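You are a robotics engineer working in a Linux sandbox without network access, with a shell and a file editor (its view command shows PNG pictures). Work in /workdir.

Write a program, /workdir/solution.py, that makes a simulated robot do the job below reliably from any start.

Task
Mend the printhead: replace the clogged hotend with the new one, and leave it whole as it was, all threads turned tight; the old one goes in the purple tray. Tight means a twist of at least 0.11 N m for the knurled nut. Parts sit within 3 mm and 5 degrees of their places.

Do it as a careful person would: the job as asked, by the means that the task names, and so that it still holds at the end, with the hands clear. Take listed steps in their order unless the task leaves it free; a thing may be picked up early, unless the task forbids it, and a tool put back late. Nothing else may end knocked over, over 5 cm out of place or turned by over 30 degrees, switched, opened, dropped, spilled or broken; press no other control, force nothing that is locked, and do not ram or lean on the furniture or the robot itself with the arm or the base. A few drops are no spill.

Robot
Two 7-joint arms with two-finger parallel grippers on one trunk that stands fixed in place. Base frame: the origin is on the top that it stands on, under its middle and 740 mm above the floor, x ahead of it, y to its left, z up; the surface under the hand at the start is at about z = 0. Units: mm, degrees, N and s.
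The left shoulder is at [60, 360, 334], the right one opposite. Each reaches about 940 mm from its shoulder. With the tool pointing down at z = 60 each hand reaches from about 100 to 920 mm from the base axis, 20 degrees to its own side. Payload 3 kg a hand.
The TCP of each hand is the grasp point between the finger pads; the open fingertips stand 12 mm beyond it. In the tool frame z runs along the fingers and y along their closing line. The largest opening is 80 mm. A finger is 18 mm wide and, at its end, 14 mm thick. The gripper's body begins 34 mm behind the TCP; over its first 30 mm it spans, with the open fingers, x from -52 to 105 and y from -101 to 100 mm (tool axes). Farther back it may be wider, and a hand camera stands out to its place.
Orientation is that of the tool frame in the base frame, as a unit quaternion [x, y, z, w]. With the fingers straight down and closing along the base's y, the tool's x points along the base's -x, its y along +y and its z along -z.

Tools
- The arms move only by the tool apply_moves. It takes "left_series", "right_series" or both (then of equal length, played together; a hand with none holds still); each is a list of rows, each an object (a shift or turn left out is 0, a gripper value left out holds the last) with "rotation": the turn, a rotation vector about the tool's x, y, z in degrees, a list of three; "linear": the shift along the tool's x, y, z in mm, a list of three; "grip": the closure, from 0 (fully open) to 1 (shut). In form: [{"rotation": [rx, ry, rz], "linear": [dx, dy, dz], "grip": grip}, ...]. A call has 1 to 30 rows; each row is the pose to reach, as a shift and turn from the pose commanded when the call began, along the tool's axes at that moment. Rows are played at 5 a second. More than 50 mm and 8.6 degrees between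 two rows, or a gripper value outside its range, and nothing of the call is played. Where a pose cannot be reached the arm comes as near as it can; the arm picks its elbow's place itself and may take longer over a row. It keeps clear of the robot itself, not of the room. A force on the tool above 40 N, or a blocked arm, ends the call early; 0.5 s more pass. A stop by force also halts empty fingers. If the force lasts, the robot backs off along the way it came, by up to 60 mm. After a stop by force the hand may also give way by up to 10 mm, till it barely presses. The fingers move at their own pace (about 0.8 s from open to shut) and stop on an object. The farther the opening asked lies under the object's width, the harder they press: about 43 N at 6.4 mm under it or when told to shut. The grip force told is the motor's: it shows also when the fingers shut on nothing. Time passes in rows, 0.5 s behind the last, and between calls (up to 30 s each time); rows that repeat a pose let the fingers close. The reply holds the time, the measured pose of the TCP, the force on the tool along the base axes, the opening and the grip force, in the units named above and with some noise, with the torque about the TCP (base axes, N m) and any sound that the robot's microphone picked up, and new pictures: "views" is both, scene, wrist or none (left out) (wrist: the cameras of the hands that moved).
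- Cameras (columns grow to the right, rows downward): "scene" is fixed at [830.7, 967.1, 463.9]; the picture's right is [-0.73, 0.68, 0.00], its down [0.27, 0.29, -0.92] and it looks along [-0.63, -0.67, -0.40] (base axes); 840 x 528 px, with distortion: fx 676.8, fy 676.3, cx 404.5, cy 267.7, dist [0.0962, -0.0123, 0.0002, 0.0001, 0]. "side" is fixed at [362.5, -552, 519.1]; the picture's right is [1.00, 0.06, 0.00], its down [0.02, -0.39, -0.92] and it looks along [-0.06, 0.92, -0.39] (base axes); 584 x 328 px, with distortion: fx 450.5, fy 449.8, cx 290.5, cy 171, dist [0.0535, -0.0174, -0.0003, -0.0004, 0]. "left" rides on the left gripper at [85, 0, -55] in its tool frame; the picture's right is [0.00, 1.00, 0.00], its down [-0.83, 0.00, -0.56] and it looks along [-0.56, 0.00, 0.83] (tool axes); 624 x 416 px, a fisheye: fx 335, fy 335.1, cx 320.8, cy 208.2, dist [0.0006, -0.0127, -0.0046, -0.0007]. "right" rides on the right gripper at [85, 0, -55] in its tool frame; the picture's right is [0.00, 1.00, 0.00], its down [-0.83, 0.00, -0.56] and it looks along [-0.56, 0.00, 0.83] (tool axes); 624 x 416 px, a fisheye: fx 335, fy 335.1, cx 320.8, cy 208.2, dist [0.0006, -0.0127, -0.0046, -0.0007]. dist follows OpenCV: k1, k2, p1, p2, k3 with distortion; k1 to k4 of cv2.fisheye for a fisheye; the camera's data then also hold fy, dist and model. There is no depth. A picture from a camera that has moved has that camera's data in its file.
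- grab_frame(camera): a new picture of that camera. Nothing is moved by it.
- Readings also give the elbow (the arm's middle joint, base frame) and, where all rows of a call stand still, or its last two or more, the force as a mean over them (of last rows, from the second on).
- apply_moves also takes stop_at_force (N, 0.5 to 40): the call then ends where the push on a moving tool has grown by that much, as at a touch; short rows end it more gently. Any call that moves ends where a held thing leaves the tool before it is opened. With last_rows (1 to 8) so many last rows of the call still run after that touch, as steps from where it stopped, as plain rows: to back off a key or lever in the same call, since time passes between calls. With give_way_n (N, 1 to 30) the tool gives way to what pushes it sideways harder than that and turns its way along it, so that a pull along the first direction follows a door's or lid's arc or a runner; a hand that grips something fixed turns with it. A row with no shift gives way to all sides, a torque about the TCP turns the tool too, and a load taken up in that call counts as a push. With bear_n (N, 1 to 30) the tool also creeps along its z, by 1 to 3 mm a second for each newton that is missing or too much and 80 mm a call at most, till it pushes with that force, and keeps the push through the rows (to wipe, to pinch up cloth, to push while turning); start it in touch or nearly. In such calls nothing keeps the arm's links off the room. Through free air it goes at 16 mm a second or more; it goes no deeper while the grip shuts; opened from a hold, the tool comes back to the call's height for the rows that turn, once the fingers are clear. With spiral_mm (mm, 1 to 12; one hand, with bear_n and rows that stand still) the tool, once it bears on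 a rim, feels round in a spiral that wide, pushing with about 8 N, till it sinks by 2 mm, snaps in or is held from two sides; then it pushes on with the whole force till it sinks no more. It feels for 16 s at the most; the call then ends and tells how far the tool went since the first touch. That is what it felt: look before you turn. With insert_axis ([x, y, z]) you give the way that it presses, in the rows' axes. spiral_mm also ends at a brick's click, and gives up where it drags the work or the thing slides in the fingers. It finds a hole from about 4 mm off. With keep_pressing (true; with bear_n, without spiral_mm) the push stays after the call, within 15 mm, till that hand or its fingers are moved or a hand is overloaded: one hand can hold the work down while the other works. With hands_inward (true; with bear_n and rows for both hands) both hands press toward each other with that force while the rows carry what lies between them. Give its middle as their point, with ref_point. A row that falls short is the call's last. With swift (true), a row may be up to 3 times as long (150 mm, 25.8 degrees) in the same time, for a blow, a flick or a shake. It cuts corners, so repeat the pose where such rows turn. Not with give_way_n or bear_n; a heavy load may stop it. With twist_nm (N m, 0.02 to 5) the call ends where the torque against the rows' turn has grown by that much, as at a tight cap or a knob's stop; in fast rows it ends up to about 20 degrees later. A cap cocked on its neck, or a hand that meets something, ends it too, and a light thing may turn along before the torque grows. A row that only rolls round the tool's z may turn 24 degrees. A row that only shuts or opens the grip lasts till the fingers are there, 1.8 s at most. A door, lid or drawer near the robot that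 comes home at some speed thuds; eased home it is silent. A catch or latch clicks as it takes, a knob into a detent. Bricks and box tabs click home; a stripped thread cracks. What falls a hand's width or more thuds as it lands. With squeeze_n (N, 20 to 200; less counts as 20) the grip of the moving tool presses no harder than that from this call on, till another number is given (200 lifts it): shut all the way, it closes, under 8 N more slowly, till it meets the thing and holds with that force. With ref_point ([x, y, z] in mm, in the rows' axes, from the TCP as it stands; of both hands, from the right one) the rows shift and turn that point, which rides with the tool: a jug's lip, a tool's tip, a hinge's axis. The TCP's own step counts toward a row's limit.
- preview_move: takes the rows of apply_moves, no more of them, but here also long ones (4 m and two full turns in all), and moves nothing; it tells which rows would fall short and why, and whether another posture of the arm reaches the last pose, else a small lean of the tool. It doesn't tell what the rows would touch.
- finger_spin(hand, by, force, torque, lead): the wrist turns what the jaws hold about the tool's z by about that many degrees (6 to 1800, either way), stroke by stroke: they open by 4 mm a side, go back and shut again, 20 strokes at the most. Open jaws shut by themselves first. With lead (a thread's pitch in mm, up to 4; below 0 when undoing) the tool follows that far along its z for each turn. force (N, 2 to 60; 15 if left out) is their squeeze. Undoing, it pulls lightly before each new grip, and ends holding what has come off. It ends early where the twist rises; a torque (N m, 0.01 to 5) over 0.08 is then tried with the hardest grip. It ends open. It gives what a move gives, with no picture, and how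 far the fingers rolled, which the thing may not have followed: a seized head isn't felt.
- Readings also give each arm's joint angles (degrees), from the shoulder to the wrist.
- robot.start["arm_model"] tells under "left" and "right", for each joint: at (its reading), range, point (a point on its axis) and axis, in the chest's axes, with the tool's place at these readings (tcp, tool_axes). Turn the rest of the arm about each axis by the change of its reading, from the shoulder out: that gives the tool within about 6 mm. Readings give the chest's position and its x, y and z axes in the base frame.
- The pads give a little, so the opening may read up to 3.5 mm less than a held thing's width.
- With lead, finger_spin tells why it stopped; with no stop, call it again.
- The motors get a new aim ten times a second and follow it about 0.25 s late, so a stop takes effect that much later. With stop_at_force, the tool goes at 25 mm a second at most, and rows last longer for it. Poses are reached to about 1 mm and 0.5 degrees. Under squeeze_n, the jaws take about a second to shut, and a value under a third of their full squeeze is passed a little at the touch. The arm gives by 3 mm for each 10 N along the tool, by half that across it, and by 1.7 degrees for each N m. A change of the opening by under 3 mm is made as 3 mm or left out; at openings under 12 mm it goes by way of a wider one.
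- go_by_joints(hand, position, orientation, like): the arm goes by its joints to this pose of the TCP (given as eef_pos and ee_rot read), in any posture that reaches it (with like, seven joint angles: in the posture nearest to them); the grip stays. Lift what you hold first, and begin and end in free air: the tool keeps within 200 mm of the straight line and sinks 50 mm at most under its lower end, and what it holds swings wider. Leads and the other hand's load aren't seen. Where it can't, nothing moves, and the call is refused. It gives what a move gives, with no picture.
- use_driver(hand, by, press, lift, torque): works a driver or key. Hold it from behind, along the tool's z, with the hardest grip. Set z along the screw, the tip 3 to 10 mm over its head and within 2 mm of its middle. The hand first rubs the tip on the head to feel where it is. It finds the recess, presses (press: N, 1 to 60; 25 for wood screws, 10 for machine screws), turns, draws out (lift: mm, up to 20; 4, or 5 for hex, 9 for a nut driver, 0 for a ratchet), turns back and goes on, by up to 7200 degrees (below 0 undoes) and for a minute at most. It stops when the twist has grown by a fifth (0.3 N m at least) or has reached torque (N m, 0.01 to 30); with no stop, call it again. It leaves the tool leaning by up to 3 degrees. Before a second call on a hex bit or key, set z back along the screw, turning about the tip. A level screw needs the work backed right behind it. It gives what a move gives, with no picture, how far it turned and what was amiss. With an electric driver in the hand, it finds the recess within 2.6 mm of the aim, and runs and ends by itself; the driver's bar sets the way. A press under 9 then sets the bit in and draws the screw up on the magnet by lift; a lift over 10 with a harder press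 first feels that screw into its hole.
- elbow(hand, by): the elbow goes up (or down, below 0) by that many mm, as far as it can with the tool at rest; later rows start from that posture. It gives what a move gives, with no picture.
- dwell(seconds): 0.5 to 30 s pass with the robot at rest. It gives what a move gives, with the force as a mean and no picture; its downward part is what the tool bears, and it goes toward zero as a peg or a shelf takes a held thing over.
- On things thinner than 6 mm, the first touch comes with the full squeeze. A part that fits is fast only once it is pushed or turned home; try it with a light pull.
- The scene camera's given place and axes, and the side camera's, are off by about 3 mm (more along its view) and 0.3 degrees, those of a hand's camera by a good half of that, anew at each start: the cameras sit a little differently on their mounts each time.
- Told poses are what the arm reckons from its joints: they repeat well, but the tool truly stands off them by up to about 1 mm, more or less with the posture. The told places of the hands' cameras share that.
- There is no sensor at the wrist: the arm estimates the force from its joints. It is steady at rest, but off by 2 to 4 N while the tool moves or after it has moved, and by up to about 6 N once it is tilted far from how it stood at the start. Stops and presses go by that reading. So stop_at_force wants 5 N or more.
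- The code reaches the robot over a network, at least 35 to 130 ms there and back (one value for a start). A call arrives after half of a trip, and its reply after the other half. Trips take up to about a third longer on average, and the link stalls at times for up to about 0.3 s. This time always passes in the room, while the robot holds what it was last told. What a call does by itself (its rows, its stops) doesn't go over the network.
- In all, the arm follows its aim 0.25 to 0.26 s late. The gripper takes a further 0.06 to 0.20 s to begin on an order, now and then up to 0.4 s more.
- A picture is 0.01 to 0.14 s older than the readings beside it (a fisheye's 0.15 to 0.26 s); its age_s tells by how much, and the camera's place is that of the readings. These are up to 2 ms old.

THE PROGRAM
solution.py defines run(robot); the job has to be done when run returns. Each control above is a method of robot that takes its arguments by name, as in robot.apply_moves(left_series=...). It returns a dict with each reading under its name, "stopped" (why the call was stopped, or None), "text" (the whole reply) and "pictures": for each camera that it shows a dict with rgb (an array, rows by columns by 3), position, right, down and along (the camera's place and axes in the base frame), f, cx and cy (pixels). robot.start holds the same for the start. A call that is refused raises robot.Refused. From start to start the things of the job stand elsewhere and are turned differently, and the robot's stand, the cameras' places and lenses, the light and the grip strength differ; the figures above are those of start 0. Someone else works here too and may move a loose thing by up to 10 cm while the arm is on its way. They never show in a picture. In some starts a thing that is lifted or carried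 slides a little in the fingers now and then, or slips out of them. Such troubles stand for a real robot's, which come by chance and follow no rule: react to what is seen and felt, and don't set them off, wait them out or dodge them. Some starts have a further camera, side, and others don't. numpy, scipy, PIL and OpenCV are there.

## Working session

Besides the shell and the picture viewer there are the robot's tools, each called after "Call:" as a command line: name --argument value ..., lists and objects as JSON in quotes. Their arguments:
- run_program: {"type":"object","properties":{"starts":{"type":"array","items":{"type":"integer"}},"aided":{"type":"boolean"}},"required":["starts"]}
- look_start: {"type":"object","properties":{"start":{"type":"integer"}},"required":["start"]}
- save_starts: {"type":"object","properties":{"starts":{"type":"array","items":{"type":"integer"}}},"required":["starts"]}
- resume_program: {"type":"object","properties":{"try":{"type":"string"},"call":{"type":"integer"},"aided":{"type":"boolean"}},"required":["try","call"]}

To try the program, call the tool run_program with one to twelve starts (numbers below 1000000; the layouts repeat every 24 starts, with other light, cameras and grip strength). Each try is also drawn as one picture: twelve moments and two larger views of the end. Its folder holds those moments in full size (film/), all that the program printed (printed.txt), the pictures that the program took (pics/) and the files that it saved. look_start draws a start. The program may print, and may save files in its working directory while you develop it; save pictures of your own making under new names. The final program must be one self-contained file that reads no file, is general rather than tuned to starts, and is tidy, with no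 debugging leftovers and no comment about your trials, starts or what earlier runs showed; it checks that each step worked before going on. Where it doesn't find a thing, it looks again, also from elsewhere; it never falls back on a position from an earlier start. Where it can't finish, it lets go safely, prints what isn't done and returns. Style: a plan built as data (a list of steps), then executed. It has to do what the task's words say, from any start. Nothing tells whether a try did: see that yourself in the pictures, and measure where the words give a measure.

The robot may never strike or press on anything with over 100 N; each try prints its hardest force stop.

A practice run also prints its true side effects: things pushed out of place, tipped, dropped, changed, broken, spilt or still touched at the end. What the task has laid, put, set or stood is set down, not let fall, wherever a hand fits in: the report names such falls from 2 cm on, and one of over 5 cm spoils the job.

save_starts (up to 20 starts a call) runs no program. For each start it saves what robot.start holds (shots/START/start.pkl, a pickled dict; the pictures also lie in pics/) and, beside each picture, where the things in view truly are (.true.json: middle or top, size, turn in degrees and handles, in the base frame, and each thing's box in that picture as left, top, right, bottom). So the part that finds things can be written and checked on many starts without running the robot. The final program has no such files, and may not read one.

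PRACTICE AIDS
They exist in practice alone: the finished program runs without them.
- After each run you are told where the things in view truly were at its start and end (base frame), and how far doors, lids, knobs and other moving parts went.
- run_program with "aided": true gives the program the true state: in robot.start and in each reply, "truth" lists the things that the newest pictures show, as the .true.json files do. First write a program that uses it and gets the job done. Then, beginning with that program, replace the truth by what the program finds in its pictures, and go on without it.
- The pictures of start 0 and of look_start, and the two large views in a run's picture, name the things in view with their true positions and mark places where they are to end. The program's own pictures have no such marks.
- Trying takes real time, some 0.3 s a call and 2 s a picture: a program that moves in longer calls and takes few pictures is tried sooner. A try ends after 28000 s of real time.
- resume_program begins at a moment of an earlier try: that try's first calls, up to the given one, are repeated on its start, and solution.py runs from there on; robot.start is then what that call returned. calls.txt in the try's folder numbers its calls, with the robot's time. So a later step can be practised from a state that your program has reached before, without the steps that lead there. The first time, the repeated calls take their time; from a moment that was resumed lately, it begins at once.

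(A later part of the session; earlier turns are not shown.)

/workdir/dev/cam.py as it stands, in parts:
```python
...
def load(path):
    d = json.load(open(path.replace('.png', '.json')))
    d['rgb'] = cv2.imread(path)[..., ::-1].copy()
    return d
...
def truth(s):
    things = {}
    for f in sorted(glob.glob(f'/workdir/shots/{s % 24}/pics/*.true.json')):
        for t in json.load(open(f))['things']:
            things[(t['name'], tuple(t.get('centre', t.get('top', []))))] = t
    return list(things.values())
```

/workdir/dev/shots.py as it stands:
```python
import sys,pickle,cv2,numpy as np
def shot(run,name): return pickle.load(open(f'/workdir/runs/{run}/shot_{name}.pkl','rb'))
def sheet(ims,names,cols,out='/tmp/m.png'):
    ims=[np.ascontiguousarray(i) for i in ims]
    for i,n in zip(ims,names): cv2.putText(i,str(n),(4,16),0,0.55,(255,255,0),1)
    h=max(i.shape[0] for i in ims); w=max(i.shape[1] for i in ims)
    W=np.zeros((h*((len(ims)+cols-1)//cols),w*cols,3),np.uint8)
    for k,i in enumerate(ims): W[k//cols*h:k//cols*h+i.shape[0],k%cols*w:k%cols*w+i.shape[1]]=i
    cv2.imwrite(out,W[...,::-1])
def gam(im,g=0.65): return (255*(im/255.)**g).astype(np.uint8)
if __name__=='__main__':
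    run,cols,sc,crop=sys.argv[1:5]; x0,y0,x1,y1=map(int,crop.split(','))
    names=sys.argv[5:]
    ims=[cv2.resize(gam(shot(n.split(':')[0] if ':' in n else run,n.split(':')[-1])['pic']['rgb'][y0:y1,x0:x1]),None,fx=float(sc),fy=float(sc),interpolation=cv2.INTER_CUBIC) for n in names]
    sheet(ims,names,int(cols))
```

View /tmp/m1.png

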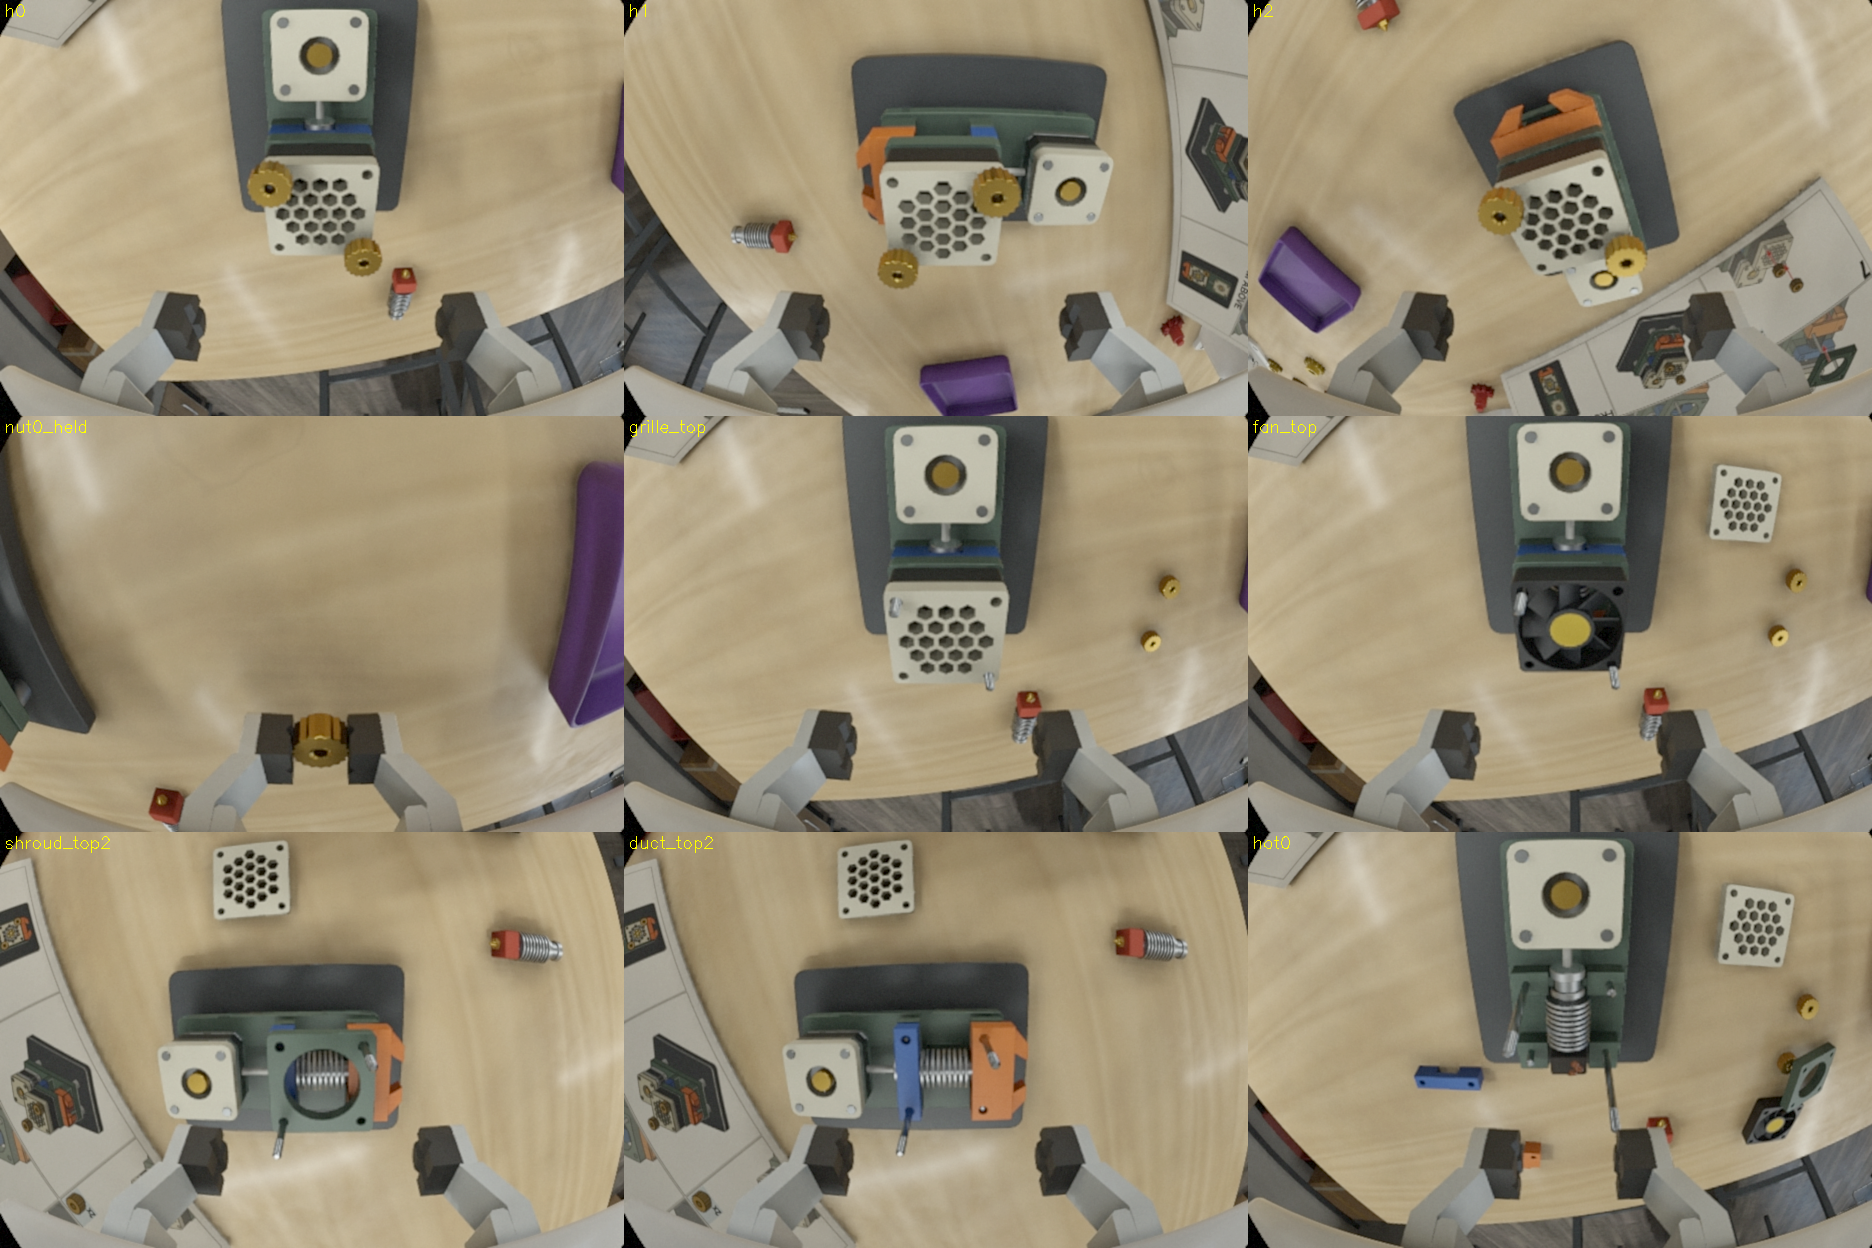

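View /tmp/m2.png

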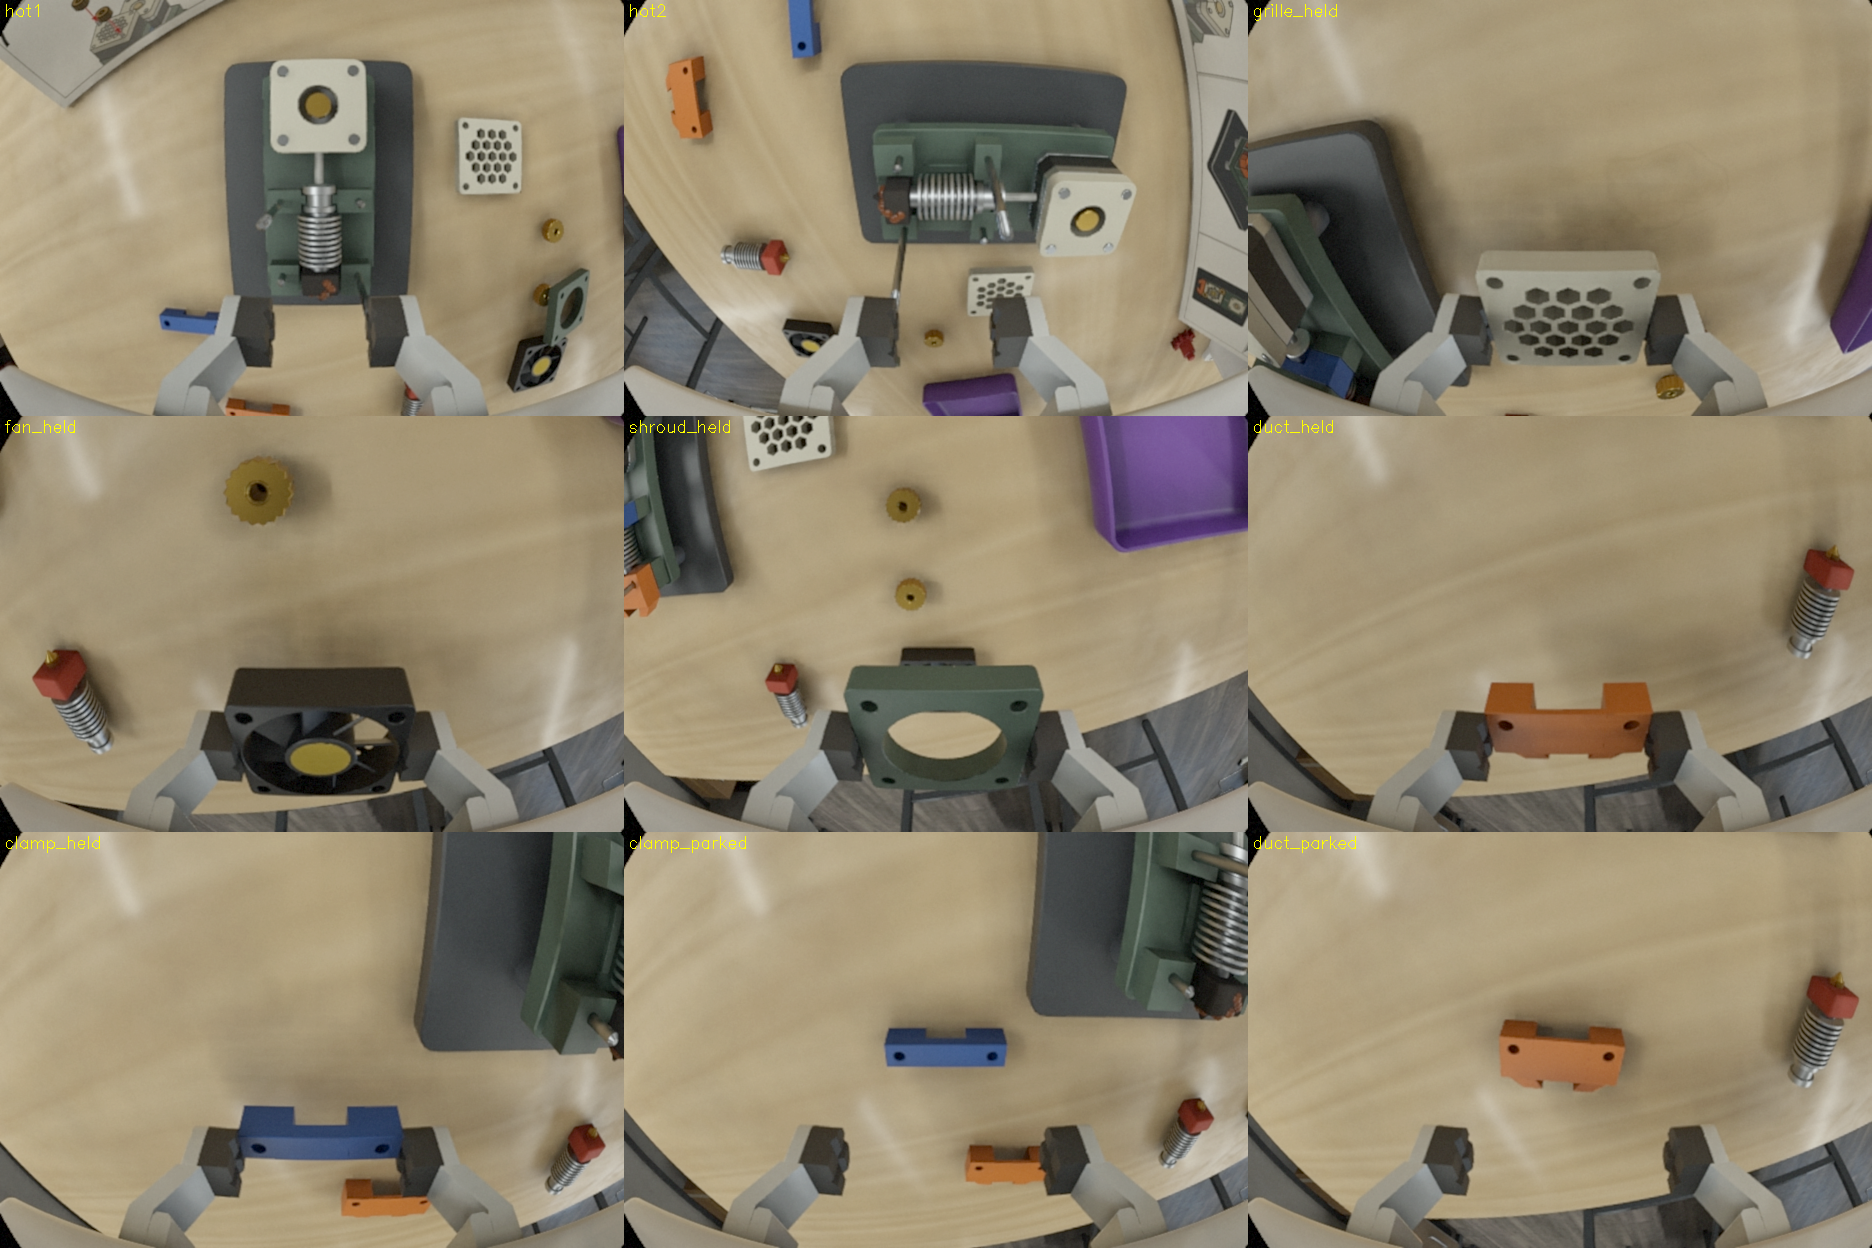

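```bash
cd /workdir; python3 - <<'E'
import pickle,numpy as np,sys
sys.path.insert(0,'dev')
from cam import *
s=pickle.load(open('shots/0/start.pkl','rb'))
print(s.keys())
import json
print(json.dumps(s['arm_model'])[:2500])
for k in range(24):
    s=pickle.load(open(f'shots/{k}/start.pkl','rb'))
    T=truth(k)
    def f(n): return [(t.get('centre',t.get('top'))[:2],t['yaw']) for t in T if t['name']==n]
    print(k,s['chest position'],[int(x) for x in s['left_eef_pos']],[int(x) for x in s['right_eef_pos']],'G',f('fan grille'),'N',f('new hotend'),'T',f('purple tray'),'L',f('leaflet'),set(t['name'] for t in T)-{'head carriage','new hotend','neck clamp','cooling duct','fan shroud','head fan','fan grille','knurled nut','clogged hotend','purple tray','leaflet'})
E
```

```text
dict_keys(['stopped', 'text', 'clock', 'left_eef_pos', 'left_ee_rot', 'left_contact_force', 'left_moment', 'left_grip_width', 'left_grip_force', 'left_joint angles', 'left_elbow', 'right_eef_pos', 'right_ee_rot', 'right_contact_force', 'right_moment', 'right_grip_width', 'right_grip_force', 'right_joint angles', 'right_elbow', 'chest position', 'chest axes', 'pictures', 'arm_model'])
{"left": {"at": [-25.95, -25.26, 0.75, 148.81, 0.35, 56.34, -25.51], "range": [[-164.0, 164.0], [-99.0, 99.0], [-164.0, 164.0], [6.0, 174.0], [-164.0, 164.0], [-33.0, 179.0], [-209.0, 119.0]], "point": [[60.0, 360.0, 0.0], [60.0, 360.0, 0.0], [-61.3, 301.0, 285.8], [6.3, 332.7, 321.0], [336.6, 489.5, 177.5], [336.6, 489.5, 177.5], [416.2, 527.4, 70.7]], "axis": [[0.0, 0.0, -1.0], [-0.4376, 0.8992, 0.0], [0.3838, 0.1867, -0.9044], [-0.4269, 0.9043, 0.0056], [-0.7523, -0.3585, 0.5527], [-0.4299, 0.9029, 0.0005], [-0.0015, -0.0013, 1.0]], "slides": [false, false, false, false, false, false, false], "tcp": [416.3, 527.6, -29.3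], "tool_axes": [[-1.0, 0.0009, -0.0015], [0.0009, 1.0, 0.0013], [0.0015, 0.0013, -1.0]]}, "right": {"at": [37.37, 21.41, 4.09, 97.69, -1.74, 60.96, 41.99], "range": [[-164.0, 164.0], [-99.0, 99.0], [-164.0, 164.0], [6.0, 174.0], [-164.0, 164.0], [-33.0, 179.0], [-209.0, 119.0]], "point": [[60.0, -360.0, 0.0], [60.0, -360.0, 0.0], [151.7, -290.0, 294.2], [209.0, -238.8, 264.2], [489.8, 10.8, 149.9], [489.8, 10.8, 149.9], [555.3, 69.7, 42.9]], "axis": [[0.0, 0.0, 1.0], [-0.6069, 0.7948, 0.0], [0.2901, 0.2215, 0.931], [-0.6582, 0.7524, 0.026], [0.6497, 0.5851, -0.4853], [-0.6694, 0.7429, -0.0005], [0.0005, -0.0003, -1.0]], "slides": [false, false, false, false, false, false, false], "tcp": [555.3, 69.7, -57.1], "tool_axes": [[-1.0, -0.0005, -0.0005], [-0.0005, 1.0, -0.0003], [0.0005, -0.0003, -1.0]]}}
0 [-0.0, -0.1, 334.2] [416, 527, 304] [555, 69, 276] G [([327.0, 505.0], -69.0)] N [([226.0, 354.0], 117.0)] T [([81.0, 166.0], -138.0)] L [([522.0, 178.0], -151.0), ([793.0, -121.0], 45.0)] {'sun gear'}
1 [-0.1, -0.0, 334.0] [615, 60, 262] [459, -380, 284] G [([588.0, -231.0], 113.0)] N [([436.0, -85.0], -92.0)] T [([336.0, 39.0], -146.0), ([336.0, 39.0], -146.0)] L [([365.0, -383.0], 131.0)] set()
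2 [-0.1, 0.2, 334.0] [368, 543, 315] [484, 23, 326] G [([228.0, 305.0], -143.0)] N [([48.0, 181.0], -16.0)] T [([190.0, 25.0], -93.0), ([190.0, 25.0], -93.0)] L [([509.0, 417.0], -101.0)] {'sun gear'}
3 [0.1, 0.1, 333.8] [314, 433, 364] [519, 4, 260] G [([288.0, 519.0], -107.0)] N [([341.0, 315.0], 131.0)] T [([81.0, 166.0], -138.0)] L [([533.0, 275.0], -142.0), ([793.0, -121.0], 45.0)] {'sun gear'}
4 [-0.1, -0.2, 334.1] [483, -30, 329] [381, -557, 319] G [([572.0, -363.0], 118.0)] N [([669.0, -227.0], -63.0)] T [([378.0, -81.0], 132.0), ([378.0, -81.0], 132.0)] L [([360.0, -526.0], 142.0)] {'sun gear'}
5 [0.1, 0.0, 334.1] [604, 82, 259] [420, -377, 368] G [([461.0, -142.0], -162.0)] N [([379.0, 40.0], 178.0)] T [([237.0, -11.0], 132.0)] L [([368.0, -399.0], 138.0)] set()
6 [-0.1, -0.1, 334.2] [363, 506, 324] [605, 58, 359] G [([274.0, 293.0], -139.0)] N [([225.0, 431.0], -44.0)] T [([81.0, 166.0], -138.0)] L [([533.0, 142.0], -143.0), ([793.0, -121.0], 45.0)] set()
7 [-0.0, -0.1, 334.0] [440, 528, 368] [578, 108, 319] G [([365.0, 449.0], -149.0)] N [([181.0, 377.0], 46.0)] T [([81.0, 166.0], -138.0)] L [([528.0, 164.0], -142.0), ([793.0, -121.0], 45.0)] {'sun gear'}
8 [-0.1, 0.0, 334.0] [542, -71, 278] [430, -515, 264] G [([655.0, -336.0], 119.0)] N [([574.0, -146.0], -131.0)] T [([482.0, -23.0], 130.0), ([482.0, -23.0], 130.0)] L [([385.0, -492.0], 117.0)] {'sun gear'}
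9 [0.1, -0.1, 334.0] [556, 3, 258] [489, -460, 268] G [([542.0, -205.0], 113.0)] N [([403.0, 97.0], 89.0)] T [([339.0, -54.0], 135.0), ([339.0, -54.0], 135.0)] L [([350.0, -363.0], 137.0)] set()
10 [0.0, 0.0, 334.0] [542, -1, 336] [456, -416, 295] G [([684.0, -314.0], -168.0)] N [([534.0, -244.0], -148.0)] T [([463.0, -50.0], 37.0), ([463.0, -50.0], 37.0)] L [([347.0, -542.0], 144.0)] {'sun gear'}
11 [0.0, 0.2, 333.8] [357, 437, 325] [552, 90, 317] G [([310.0, 548.0], -140.0)] N [([240.0, 290.0], -102.0)] T [([81.0, 166.0], -138.0)] L [([567.0, 211.0], -151.0), ([793.0, -121.0], 45.0)] {'sun gear'}
12 [-0.1, 0.0, 334.0] [351, 506, 292] [544, 74, 311] G [([304.0, 399.0], -106.0)] N [([177.0, 436.0], -57.0)] T [([81.0, 166.0], -138.0)] L [([541.0, 217.0], -143.0), ([793.0, -121.0], 45.0)] {'sun gear'}
13 [-0.0, -0.1, 334.1] [609, 141, 366] [535, -364, 342] G [([427.0, -71.0], -159.0)] N [([339.0, 124.0], -65.0)] T [([202.0, 25.0], 132.0)] L [([356.0, -400.0], 129.0)] set()
14 [-0.1, -0.3, 334.1] [642, -14, 271] [429, -516, 337] G [([483.0, -277.0], 143.0)] N [([325.0, 60.0], -21.0)] T [([237.0, -11.0], 132.0)] L [([343.0, -509.0], 143.0)] set()
15 [-0.0, 0.2, 333.9] [480, -67, 367] [455, -493, 307] G [([590.0, -312.0], 163.0)] N [([633.0, -115.0], -50.0)] T [([482.0, -32.0], 33.0), ([482.0, -32.0], 33.0)] L [([384.0, -553.0], 129.0)] {'sun gear'}
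16 [-0.0, -0.1, 334.0] [405, 468, 369] [484, 19, 364] G [([255.0, 223.0], -90.0)] N [([83.0, 186.0], 56.0)] T [([190.0, -75.0], -93.0)] L [([521.0, 209.0], -77.0)] {'sun gear'}
17 [-0.1, 0.1, 333.8] [440, 507, 335] [549, 104, 334] G [([241.0, 179.0], -64.0)] N [([86.0, 205.0], 101.0)] T [([190.0, -75.0], -93.0)] L [([514.0, 303.0], -83.0)] {'sun gear'}
18 [0.0, -0.1, 334.0] [408, 422, 359] [694, -360, 240] G [([333.0, 409.0], -171.0)] N [([230.0, 545.0], 158.0)] T [([180.0, 255.0], 152.0)] L [([793.0, -121.0], 45.0)] {'pipe clip', 'blue mailer tuck flap', 'blue mailer left lid wing', 'blue mailer lid'}
19 [-0.1, -0.1, 334.2] [463, 486, 291] [633, 51, 294] G [([297.0, 483.0], -99.0)] N [([166.0, 289.0], -72.0)] T [([81.0, 166.0], -138.0)] L [([504.0, 187.0], -117.0), ([793.0, -121.0], 45.0)] {'sun gear'}
20 [-0.0, -0.1, 333.9] [609, 86, 260] [479, -411, 352] G [([185.0, -69.0], 163.0)] N [([263.0, 321.0], 56.0)] T [([147.0, 180.0], 115.0)] L [] set()
21 [-0.0, -0.2, 333.9] [663, -7, 277] [390, -378, 315] G [([533.0, -180.0], 147.0)] N [([396.0, -90.0], -68.0)] T [([237.0, -11.0], 132.0)] L [([384.0, -419.0], 140.0)] set()
22 [0.2, -0.1, 334.0] [656, 47, 285] [383, -375, 328] G [([719.0, -292.0], 144.0)] N [([502.0, -215.0], -164.0)] T [([532.0, -83.0], -57.0), ([532.0, -83.0], -57.0)] L [([366.0, -541.0], 145.0)] {'sun gear'}
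23 [-0.1, 0.0, 334.0] [638, 75, 262] [400, -456, 308] G [([645.0, -268.0], 94.0)] N [([409.0, -258.0], -35.0)] T [([378.0, -81.0], 132.0), ([378.0, -81.0], 132.0)] L [([404.0, -536.0], 129.0)] {'sun gear'}
```

```bash
cd /workdir; python3 - <<'E'
import pickle,numpy as np,sys
sys.path.insert(0,'dev')
from cam import *
from shots import *
s=pickle.load(open('shots/0/start.pkl','rb'))
print(s['text'])
ims=[];names=[]
for k in (0,2,6,7,12,18):
    for n in ('003_left','004_right','005_scene'):
        p=load(f'runs/005_start{k}/pics/{n}.png'); im=p['rgb']
        im=cv2.resize(im,(520,int(520*im.shape[0]/im.shape[1])),interpolation=cv2.INTER_AREA)
        ims.append(gam(im,.8));names.append(f'{k} {n}')
sheet(ims,names,3)
E
cat runs/005_start0/solution.py | tail -30
```

```text
clock: 0.0
left_eef_pos: [416.6, 527.6, 304.7]
left_ee_rot: [0.001, 1.0, 0.001, 0.001]
left_contact_force: [-0.1, 0.1, -0.3]
left_moment: [-0.01, 0.0, 0.0]
left_grip_width: 80.0
left_grip_force: 0.1
left_joint angles: [-25.9, -25.3, 0.8, 148.8, 0.3, 56.3, -25.5]
left_elbow: [6.0, 333.1, 655.1]
right_eef_pos: [555.3, 69.6, 276.9]
right_ee_rot: [0.0, 1.0, 0.0, 0.0]
right_contact_force: [0.3, 0.2, 0.1]
right_moment: [-0.02, 0.02, 0.0]
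right_grip_width: 80.0
right_grip_force: 0.0
right_joint angles: [37.4, 21.4, 4.1, 97.7, -1.7, 61.0, 42.0]
right_elbow: [209.0, -238.9, 598.0]
chest position: [-0.0, -0.1, 334.2]
chest axes: [[1.0, -0.0002, 0.0], [0.0002, 1.0, 0.0], [0.0, 0.0, 1.0]]
        s.p, s.R = s.mp.copy(), s.mR.copy()
    def go(s, p=None, R=None, grip=None, step=35., hold=1, **kw):
        p = s.p if p is None else np.array(p, float); R = s.R if R is None else R
        while True:
            d = s.R.T @ (p - s.p); rv = Rot.from_matrix(s.R.T @ R).as_rotvec(degrees=True)
            n = max(1, int(np.ceil(max(np.linalg.norm(d) / step, np.linalg.norm(rv) / 8))))
            m = min(n, 30 - hold)
            rows = [{'linear': (d * k / n).tolist(), 'rotation': (rv * k / n).tolist()} for k in range(1, m + 1)]
            rows += [dict(rows[-1]) for _ in range(hold)]
            if grip is not None:
                for r in rows: r['grip'] = grip
            rep = s.take(s.r.apply_moves(**{s.h + '_series': rows}, **kw))
            if rep['stopped']:
                print('STOP', rep['stopped']); s.sync(); return rep
            s.p = s.p + s.R @ d * m / n; s.R = s.R @ Rot.from_rotvec(rv * m / n, degrees=True).as_matrix()
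            if m == n: return rep
    def snap(s):
        return s.r.grab_frame(camera=s.h)
import time, os
def run(robot):
    t0 = time.time(); print('begin', t0, os.getcwd(), os.cpu_count(), os.uname().nodename)
    def lap(n, rep):
        nonlocal t0
        t = time.time(); print(n, 'real %.1f' % (t - t0), 'clock', rep.get('clock')); t0 = t
    L, R = Arm(robot, 'left'), Arm(robot, 'right')
    lap('up', L.go([L.p[0], L.p[1], 450])); lap('up', R.go([R.p[0], R.p[1], 450]))
    lap('snap', L.snap()); lap('snap', R.snap()); lap('scene', robot.grab_frame(camera='scene'))
    lap('dwell', robot.dwell(seconds=2))
    rep = robot.preview_move(left_series=[{'linear': [0, 0, 20]}, {'linear': [250, 0, 300]}]); lap('preview', rep); print({k: v for k, v in rep.items() if k != 'truth'})
    print('end', time.time())
```

View /tmp/m.png

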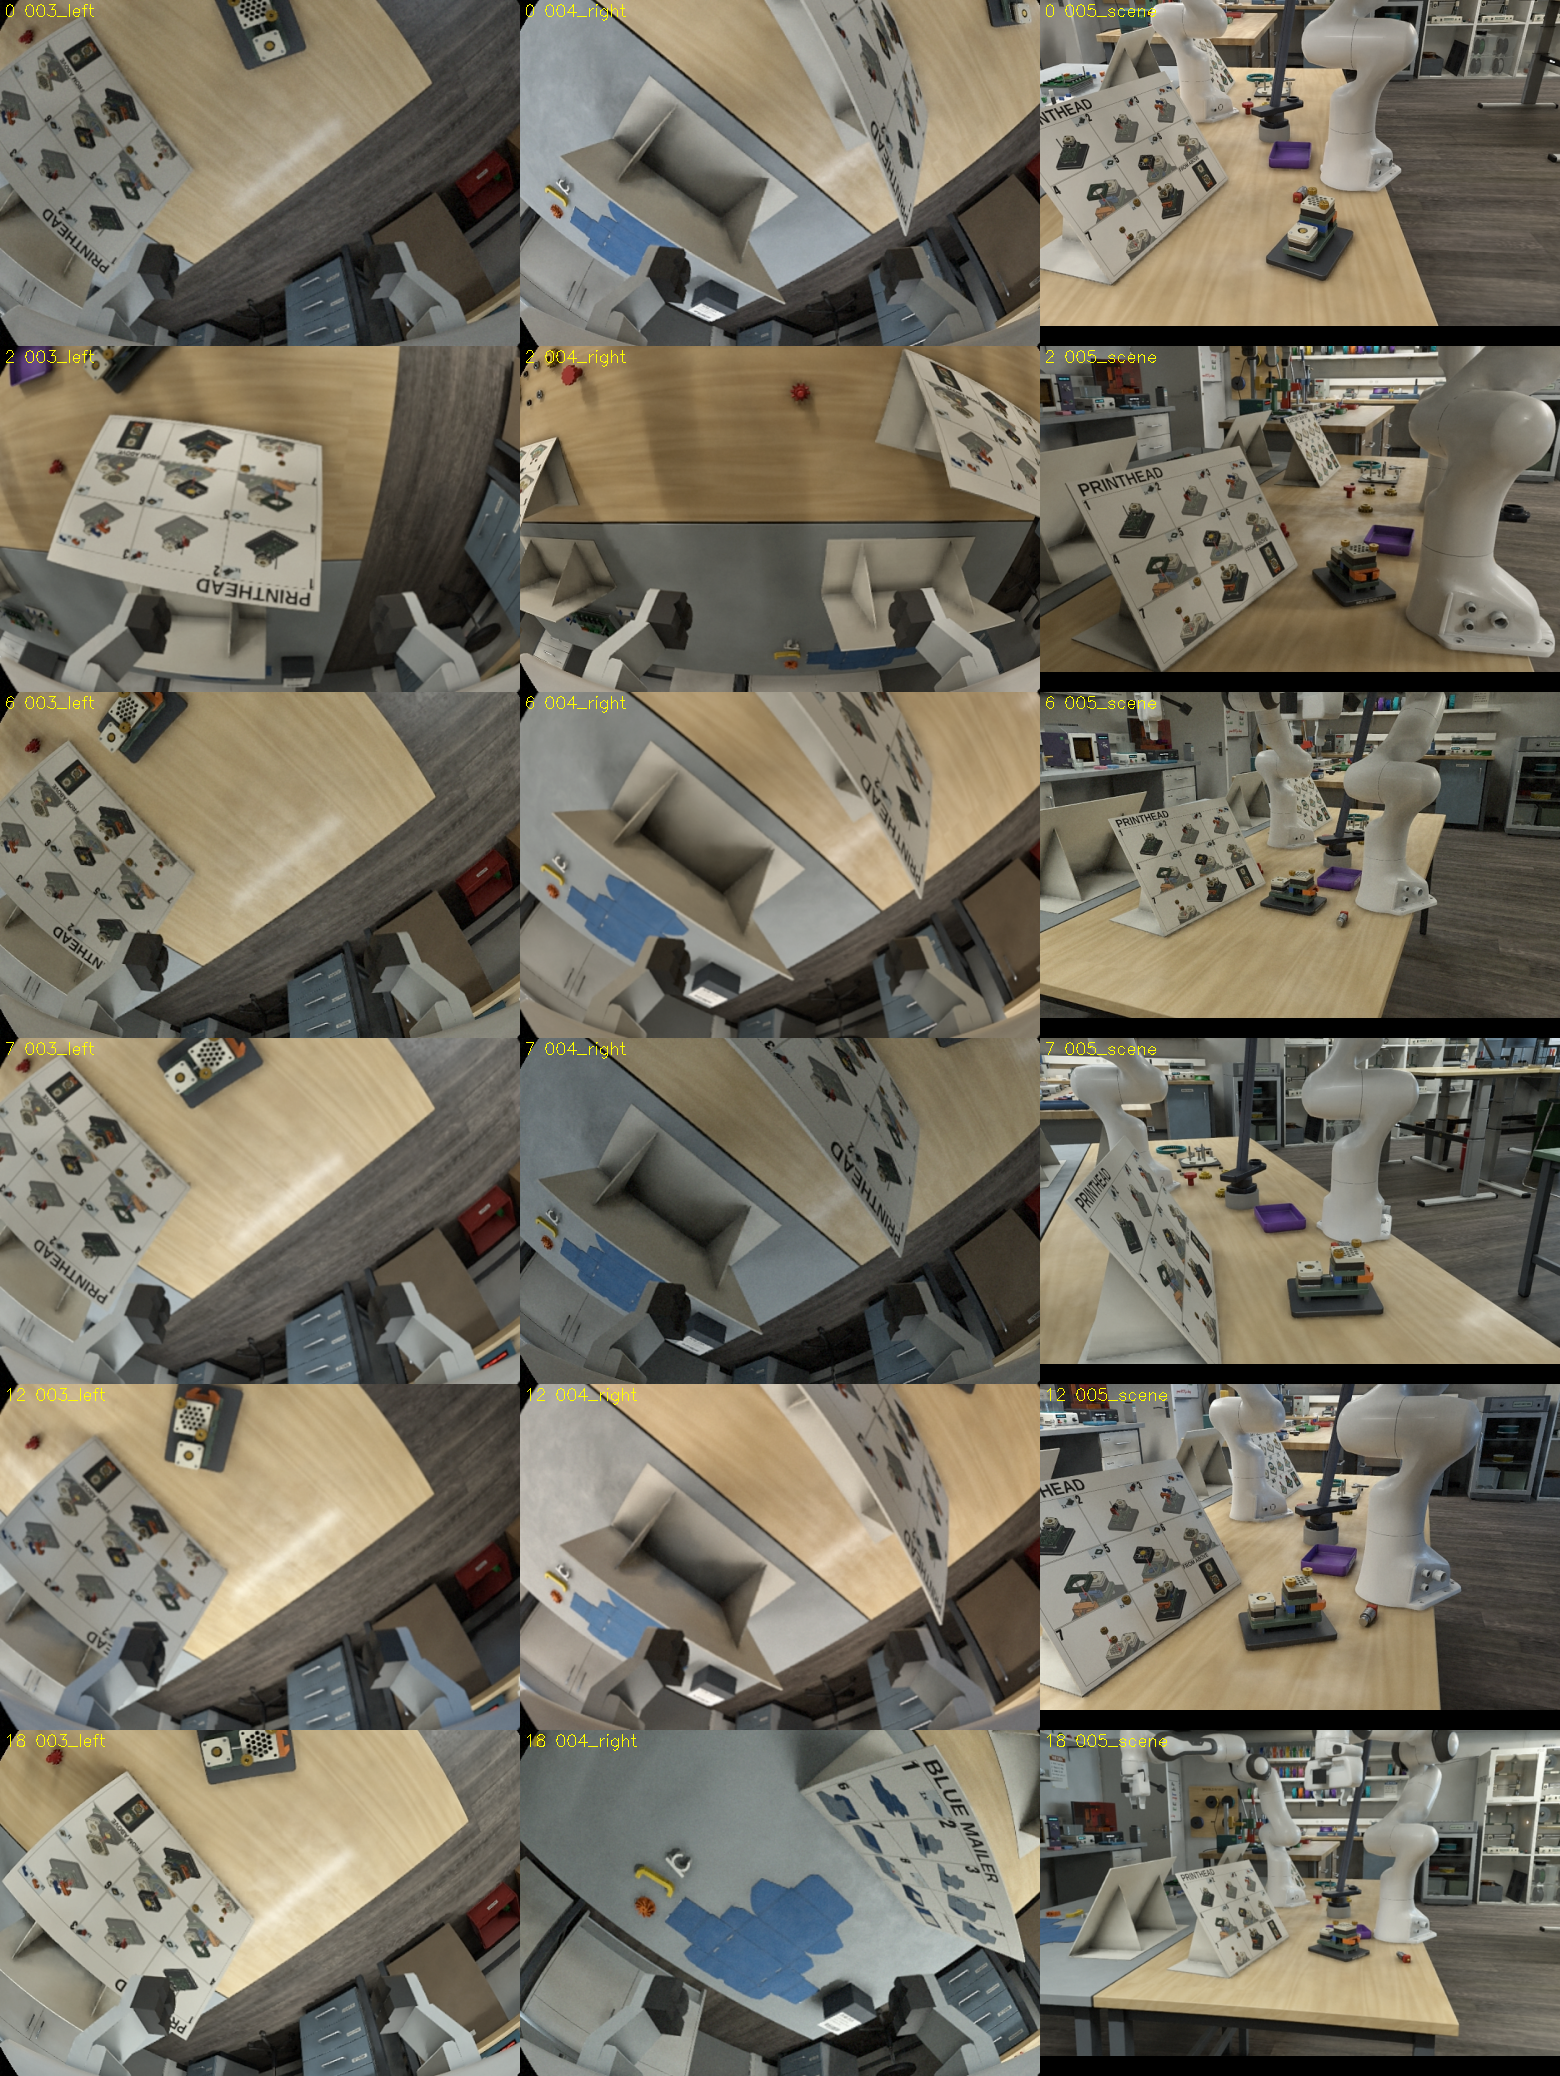

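```bash
cd /workdir; cat > dev/kin.py <<'E'
import numpy as np
from scipy.spatial.transform import Rotation as Rot
def rz(a): return Rot.from_euler('z', a, degrees=True).as_matrix()
def ry(a): return Rot.from_euler('y', a, degrees=True).as_matrix()
def rx(a): return Rot.from_euler('x', a, degrees=True).as_matrix()
def down(yaw, tilt=0.0): return rz(yaw) @ np.diag([-1., 1., -1.]) @ ry(tilt)
def unit(v): return v / (np.linalg.norm(v, axis=-1, keepdims=True) + 1e-12)
def dot(a, b): return (a * b).sum(-1)
def angle(a, b, axis): return np.degrees(np.arctan2(dot(np.cross(a, b), axis), dot(a, b)))
LO = np.array([-164, -99, -164, 6, -164, -33, -209.]); HI = np.array([164, 99, 164, 174, 164, 179, 119.])
def fk(model, q):
    """joint points, axes, tcp, R in base frame"""
    P = np.array(model['point'] + [model['tcp']], float); A = np.array(model['axis'], float); R = np.array(model['tool_axes'], float).T
    for i in range(6, -1, -1):
        T = Rot.from_rotvec(unit(A[i]) * (q[i] - model['at'][i]), degrees=True).as_matrix()
        P[i + 1:] = (P[i + 1:] - P[i]) @ T.T + P[i]; A[i + 1:] = A[i + 1:] @ T.T; R = T @ R
    return P + [0, 0, 334], A, R
def ik(hand, p, R, j7=np.arange(-208., 119, 2)):
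    m = np.array([1, -1, 1.]) if hand == 'left' else np.ones(3)
    p = np.asarray(p, float) * m; R = m[:, None] * R * m
    S = np.array([60, -360, 334.]); z = R[:, 2]; up = np.array([0, 0, 1.])
    j7 = np.tile(j7, 4); n = len(j7) // 4
    sw = np.repeat([1, -1, 1, -1], n)[:, None]; ss = np.repeat([1, 1, -1, -1], n)[:, None]
    t = np.radians(j7)[:, None]
    out = -np.cos(t) * R[:, 0] + np.sin(t) * R[:, 1]
    W = p - 207 * z - 88 * out; a6 = np.cross(out, z)
    d = W - S; L = np.linalg.norm(d, axis=1, keepdims=True); d = d / L
    a, b = np.hypot(316, 82.5), np.hypot(384, 82.5)
    with np.errstate(invalid='ignore'):
        at_w = np.arccos((L * L + b * b - a * a) / (2 * L * b)) + np.arctan2(82.5, 384)
        at_s = np.arccos((L * L + a * a - b * b) / (2 * L * a)) + np.arctan2(82.5, 316)
        e = d - dot(d, a6)[:, None] * a6; c = np.cos(at_w) / np.linalg.norm(e, axis=1, keepdims=True); e = unit(e)
        f = c * e + sw * np.sqrt(1 - c * c) * np.cross(a6, e)
    a4 = unit(np.cross(d, f)); u = np.cos(at_s) * d + np.sin(at_s) * np.cross(d, a4)
    a2 = ss * unit(np.cross(up, u))
    q = np.stack([angle([0, 1., 0], a2, up), angle(up, u, a2), angle(a2, a4, u), np.degrees(at_w + at_s)[:, 0], angle(a4, a6, f), angle(f, z, a6), j7], 1)
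    E = S + 316 * u + 82.5 * np.cross(a4, u)
    ok = ((q >= LO) & (q <= HI)).all(1)
    return q[ok], E[ok] * m, W[ok] * m
E
python3 - <<'E'
import sys,pickle; sys.path.insert(0,'/workdir/dev')
from kin import *
np.set_printoptions(precision=1,suppress=True,linewidth=200)
s=pickle.load(open('/workdir/shots/0/start.pkl','rb'))
rng=np.random.default_rng(0)
for h in ('left','right'):
    M=s['arm_model'][h]
    for k in range(4):
        q=np.array(M['at']) if k==0 else rng.uniform(LO,HI)
        P,A,R=fk(M,q); Q,E,W=ik(h,P[7],R,np.array([q[6]]))
        print(h,q,P[3],P[4]); print(np.c_[Q,E,W])
E
```

```text
left [-25.9 -25.3   0.8 148.8   0.3  56.3 -25.5] [  6.3 332.7 655. ] [336.6 489.5 511.5]
[[-25.9 -25.3   0.7 148.8   0.3  56.3 -25.5   6.2 332.7 655.  336.5 489.5 511.5]]
left [  44.9  -45.6 -150.6    8.8  102.8  160.5  -10. ] [-106.8  583.7  503.8] [-303.1  763.7  792.5]
[[-155.5   64.5  132.6   44.7   11.2  139.7  -10.  -152.3  523.6  520.6 -303.2  763.7  792.4]
 [  24.5  -64.5  -47.4   44.7   11.2  139.7  -10.  -152.3  523.6  520.6 -303.2  763.7  792.4]]
left [  75.3    8.6  142.7  143.1 -163.1  148.8 -198. ] [  7.2 364.2 656.3] [-235.8  581.6  437.3]
[[  75.4    8.6  142.6  143.1 -163.1  148.8 -198.     7.1  364.1  656.3 -235.9  581.4  437.2]
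 [-104.6   -8.6  -37.4  143.1 -163.1  148.8 -198.     7.1  364.1  656.3 -235.9  581.4  437.2]]
left [  75.3  -64.2  119.1   97.   -65.7   56.6 -199.7] [-86.2 633.9 435.2] [-445.8  658.2  279.1]
[[-104.6   64.3  -60.9   97.   -65.7   56.6 -199.7  -86.1  634.   435.1 -445.8  658.2  279. ]
 [-163.2   43.3   17.1   97.  -114.3   99.3 -199.7 -195.4  462.4  509.9 -445.8  658.2  279. ]
 [  75.4  -64.3  119.1   97.   -65.7   56.6 -199.7  -86.1  634.   435.1 -445.8  658.2  279. ]
 [  16.8  -43.3 -162.9   97.  -114.3   99.3 -199.7 -195.4  462.4  509.9 -445.8  658.2  279. ]]
right [37.4 21.4  4.1 97.7 -1.7 61.  42. ] [ 209.  -238.8  598.2] [489.8  10.8 483.9]
[[  37.4   21.4    4.1   97.7   -1.7   61.    42.   208.9 -238.8  598.2  489.8   10.9  483.9]]
right [-123.2   33.8   48.3  109.4  -38.2  178.4  112.7] [  -9.8 -578.9  566.2] [ 130.4 -895.4  380.8]
[[-123.3   33.8   48.3  109.4  -38.2  178.4  112.7   -9.8 -578.8  566.2  130.3 -895.3  380.7]
 [  56.7  -33.8 -131.7  109.4  -38.2  178.4  112.7   -9.8 -578.8  566.2  130.3 -895.3  380.7]]
right [  60.9   29.8   61.8   71.3 -119.7  120.   -36.7] [  89.4 -157.9  588.9] [-54.3 194.9 684.2]
[[ 145.5   33.2  -69.1   71.3  -60.3   85.2  -36.7  -59.3 -184.3  582.2  -54.3  194.9  684.2]
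 [  60.8   29.8   61.8   71.3 -119.7  120.   -36.7   89.5 -158.   588.9  -54.3  194.9  684.2]
 [ -34.5  -33.2  110.9   71.3  -60.3   85.2  -36.7  -59.3 -184.3  582.2  -54.3  194.9  684.2]
 [-119.2  -29.8 -118.2   71.3 -119.7  120.   -36.7   89.5 -158.   588.9  -54.3  194.9  684.2]]
right [ -62.2   -2.8  127.8  162.9  -46.6   88.2 -103.4] [  87.  -271.3  647.2] [ 174.3 -111.9  299.1]
[[ 118.     2.8  -52.5  162.9  -46.7   88.2 -103.4   87.  -271.4  647.2  174.4 -111.9  299. ]
 [ -62.    -2.8  127.5  162.9  -46.7   88.2 -103.4   87.  -271.4  647.2  174.4 -111.9  299. ]]
```

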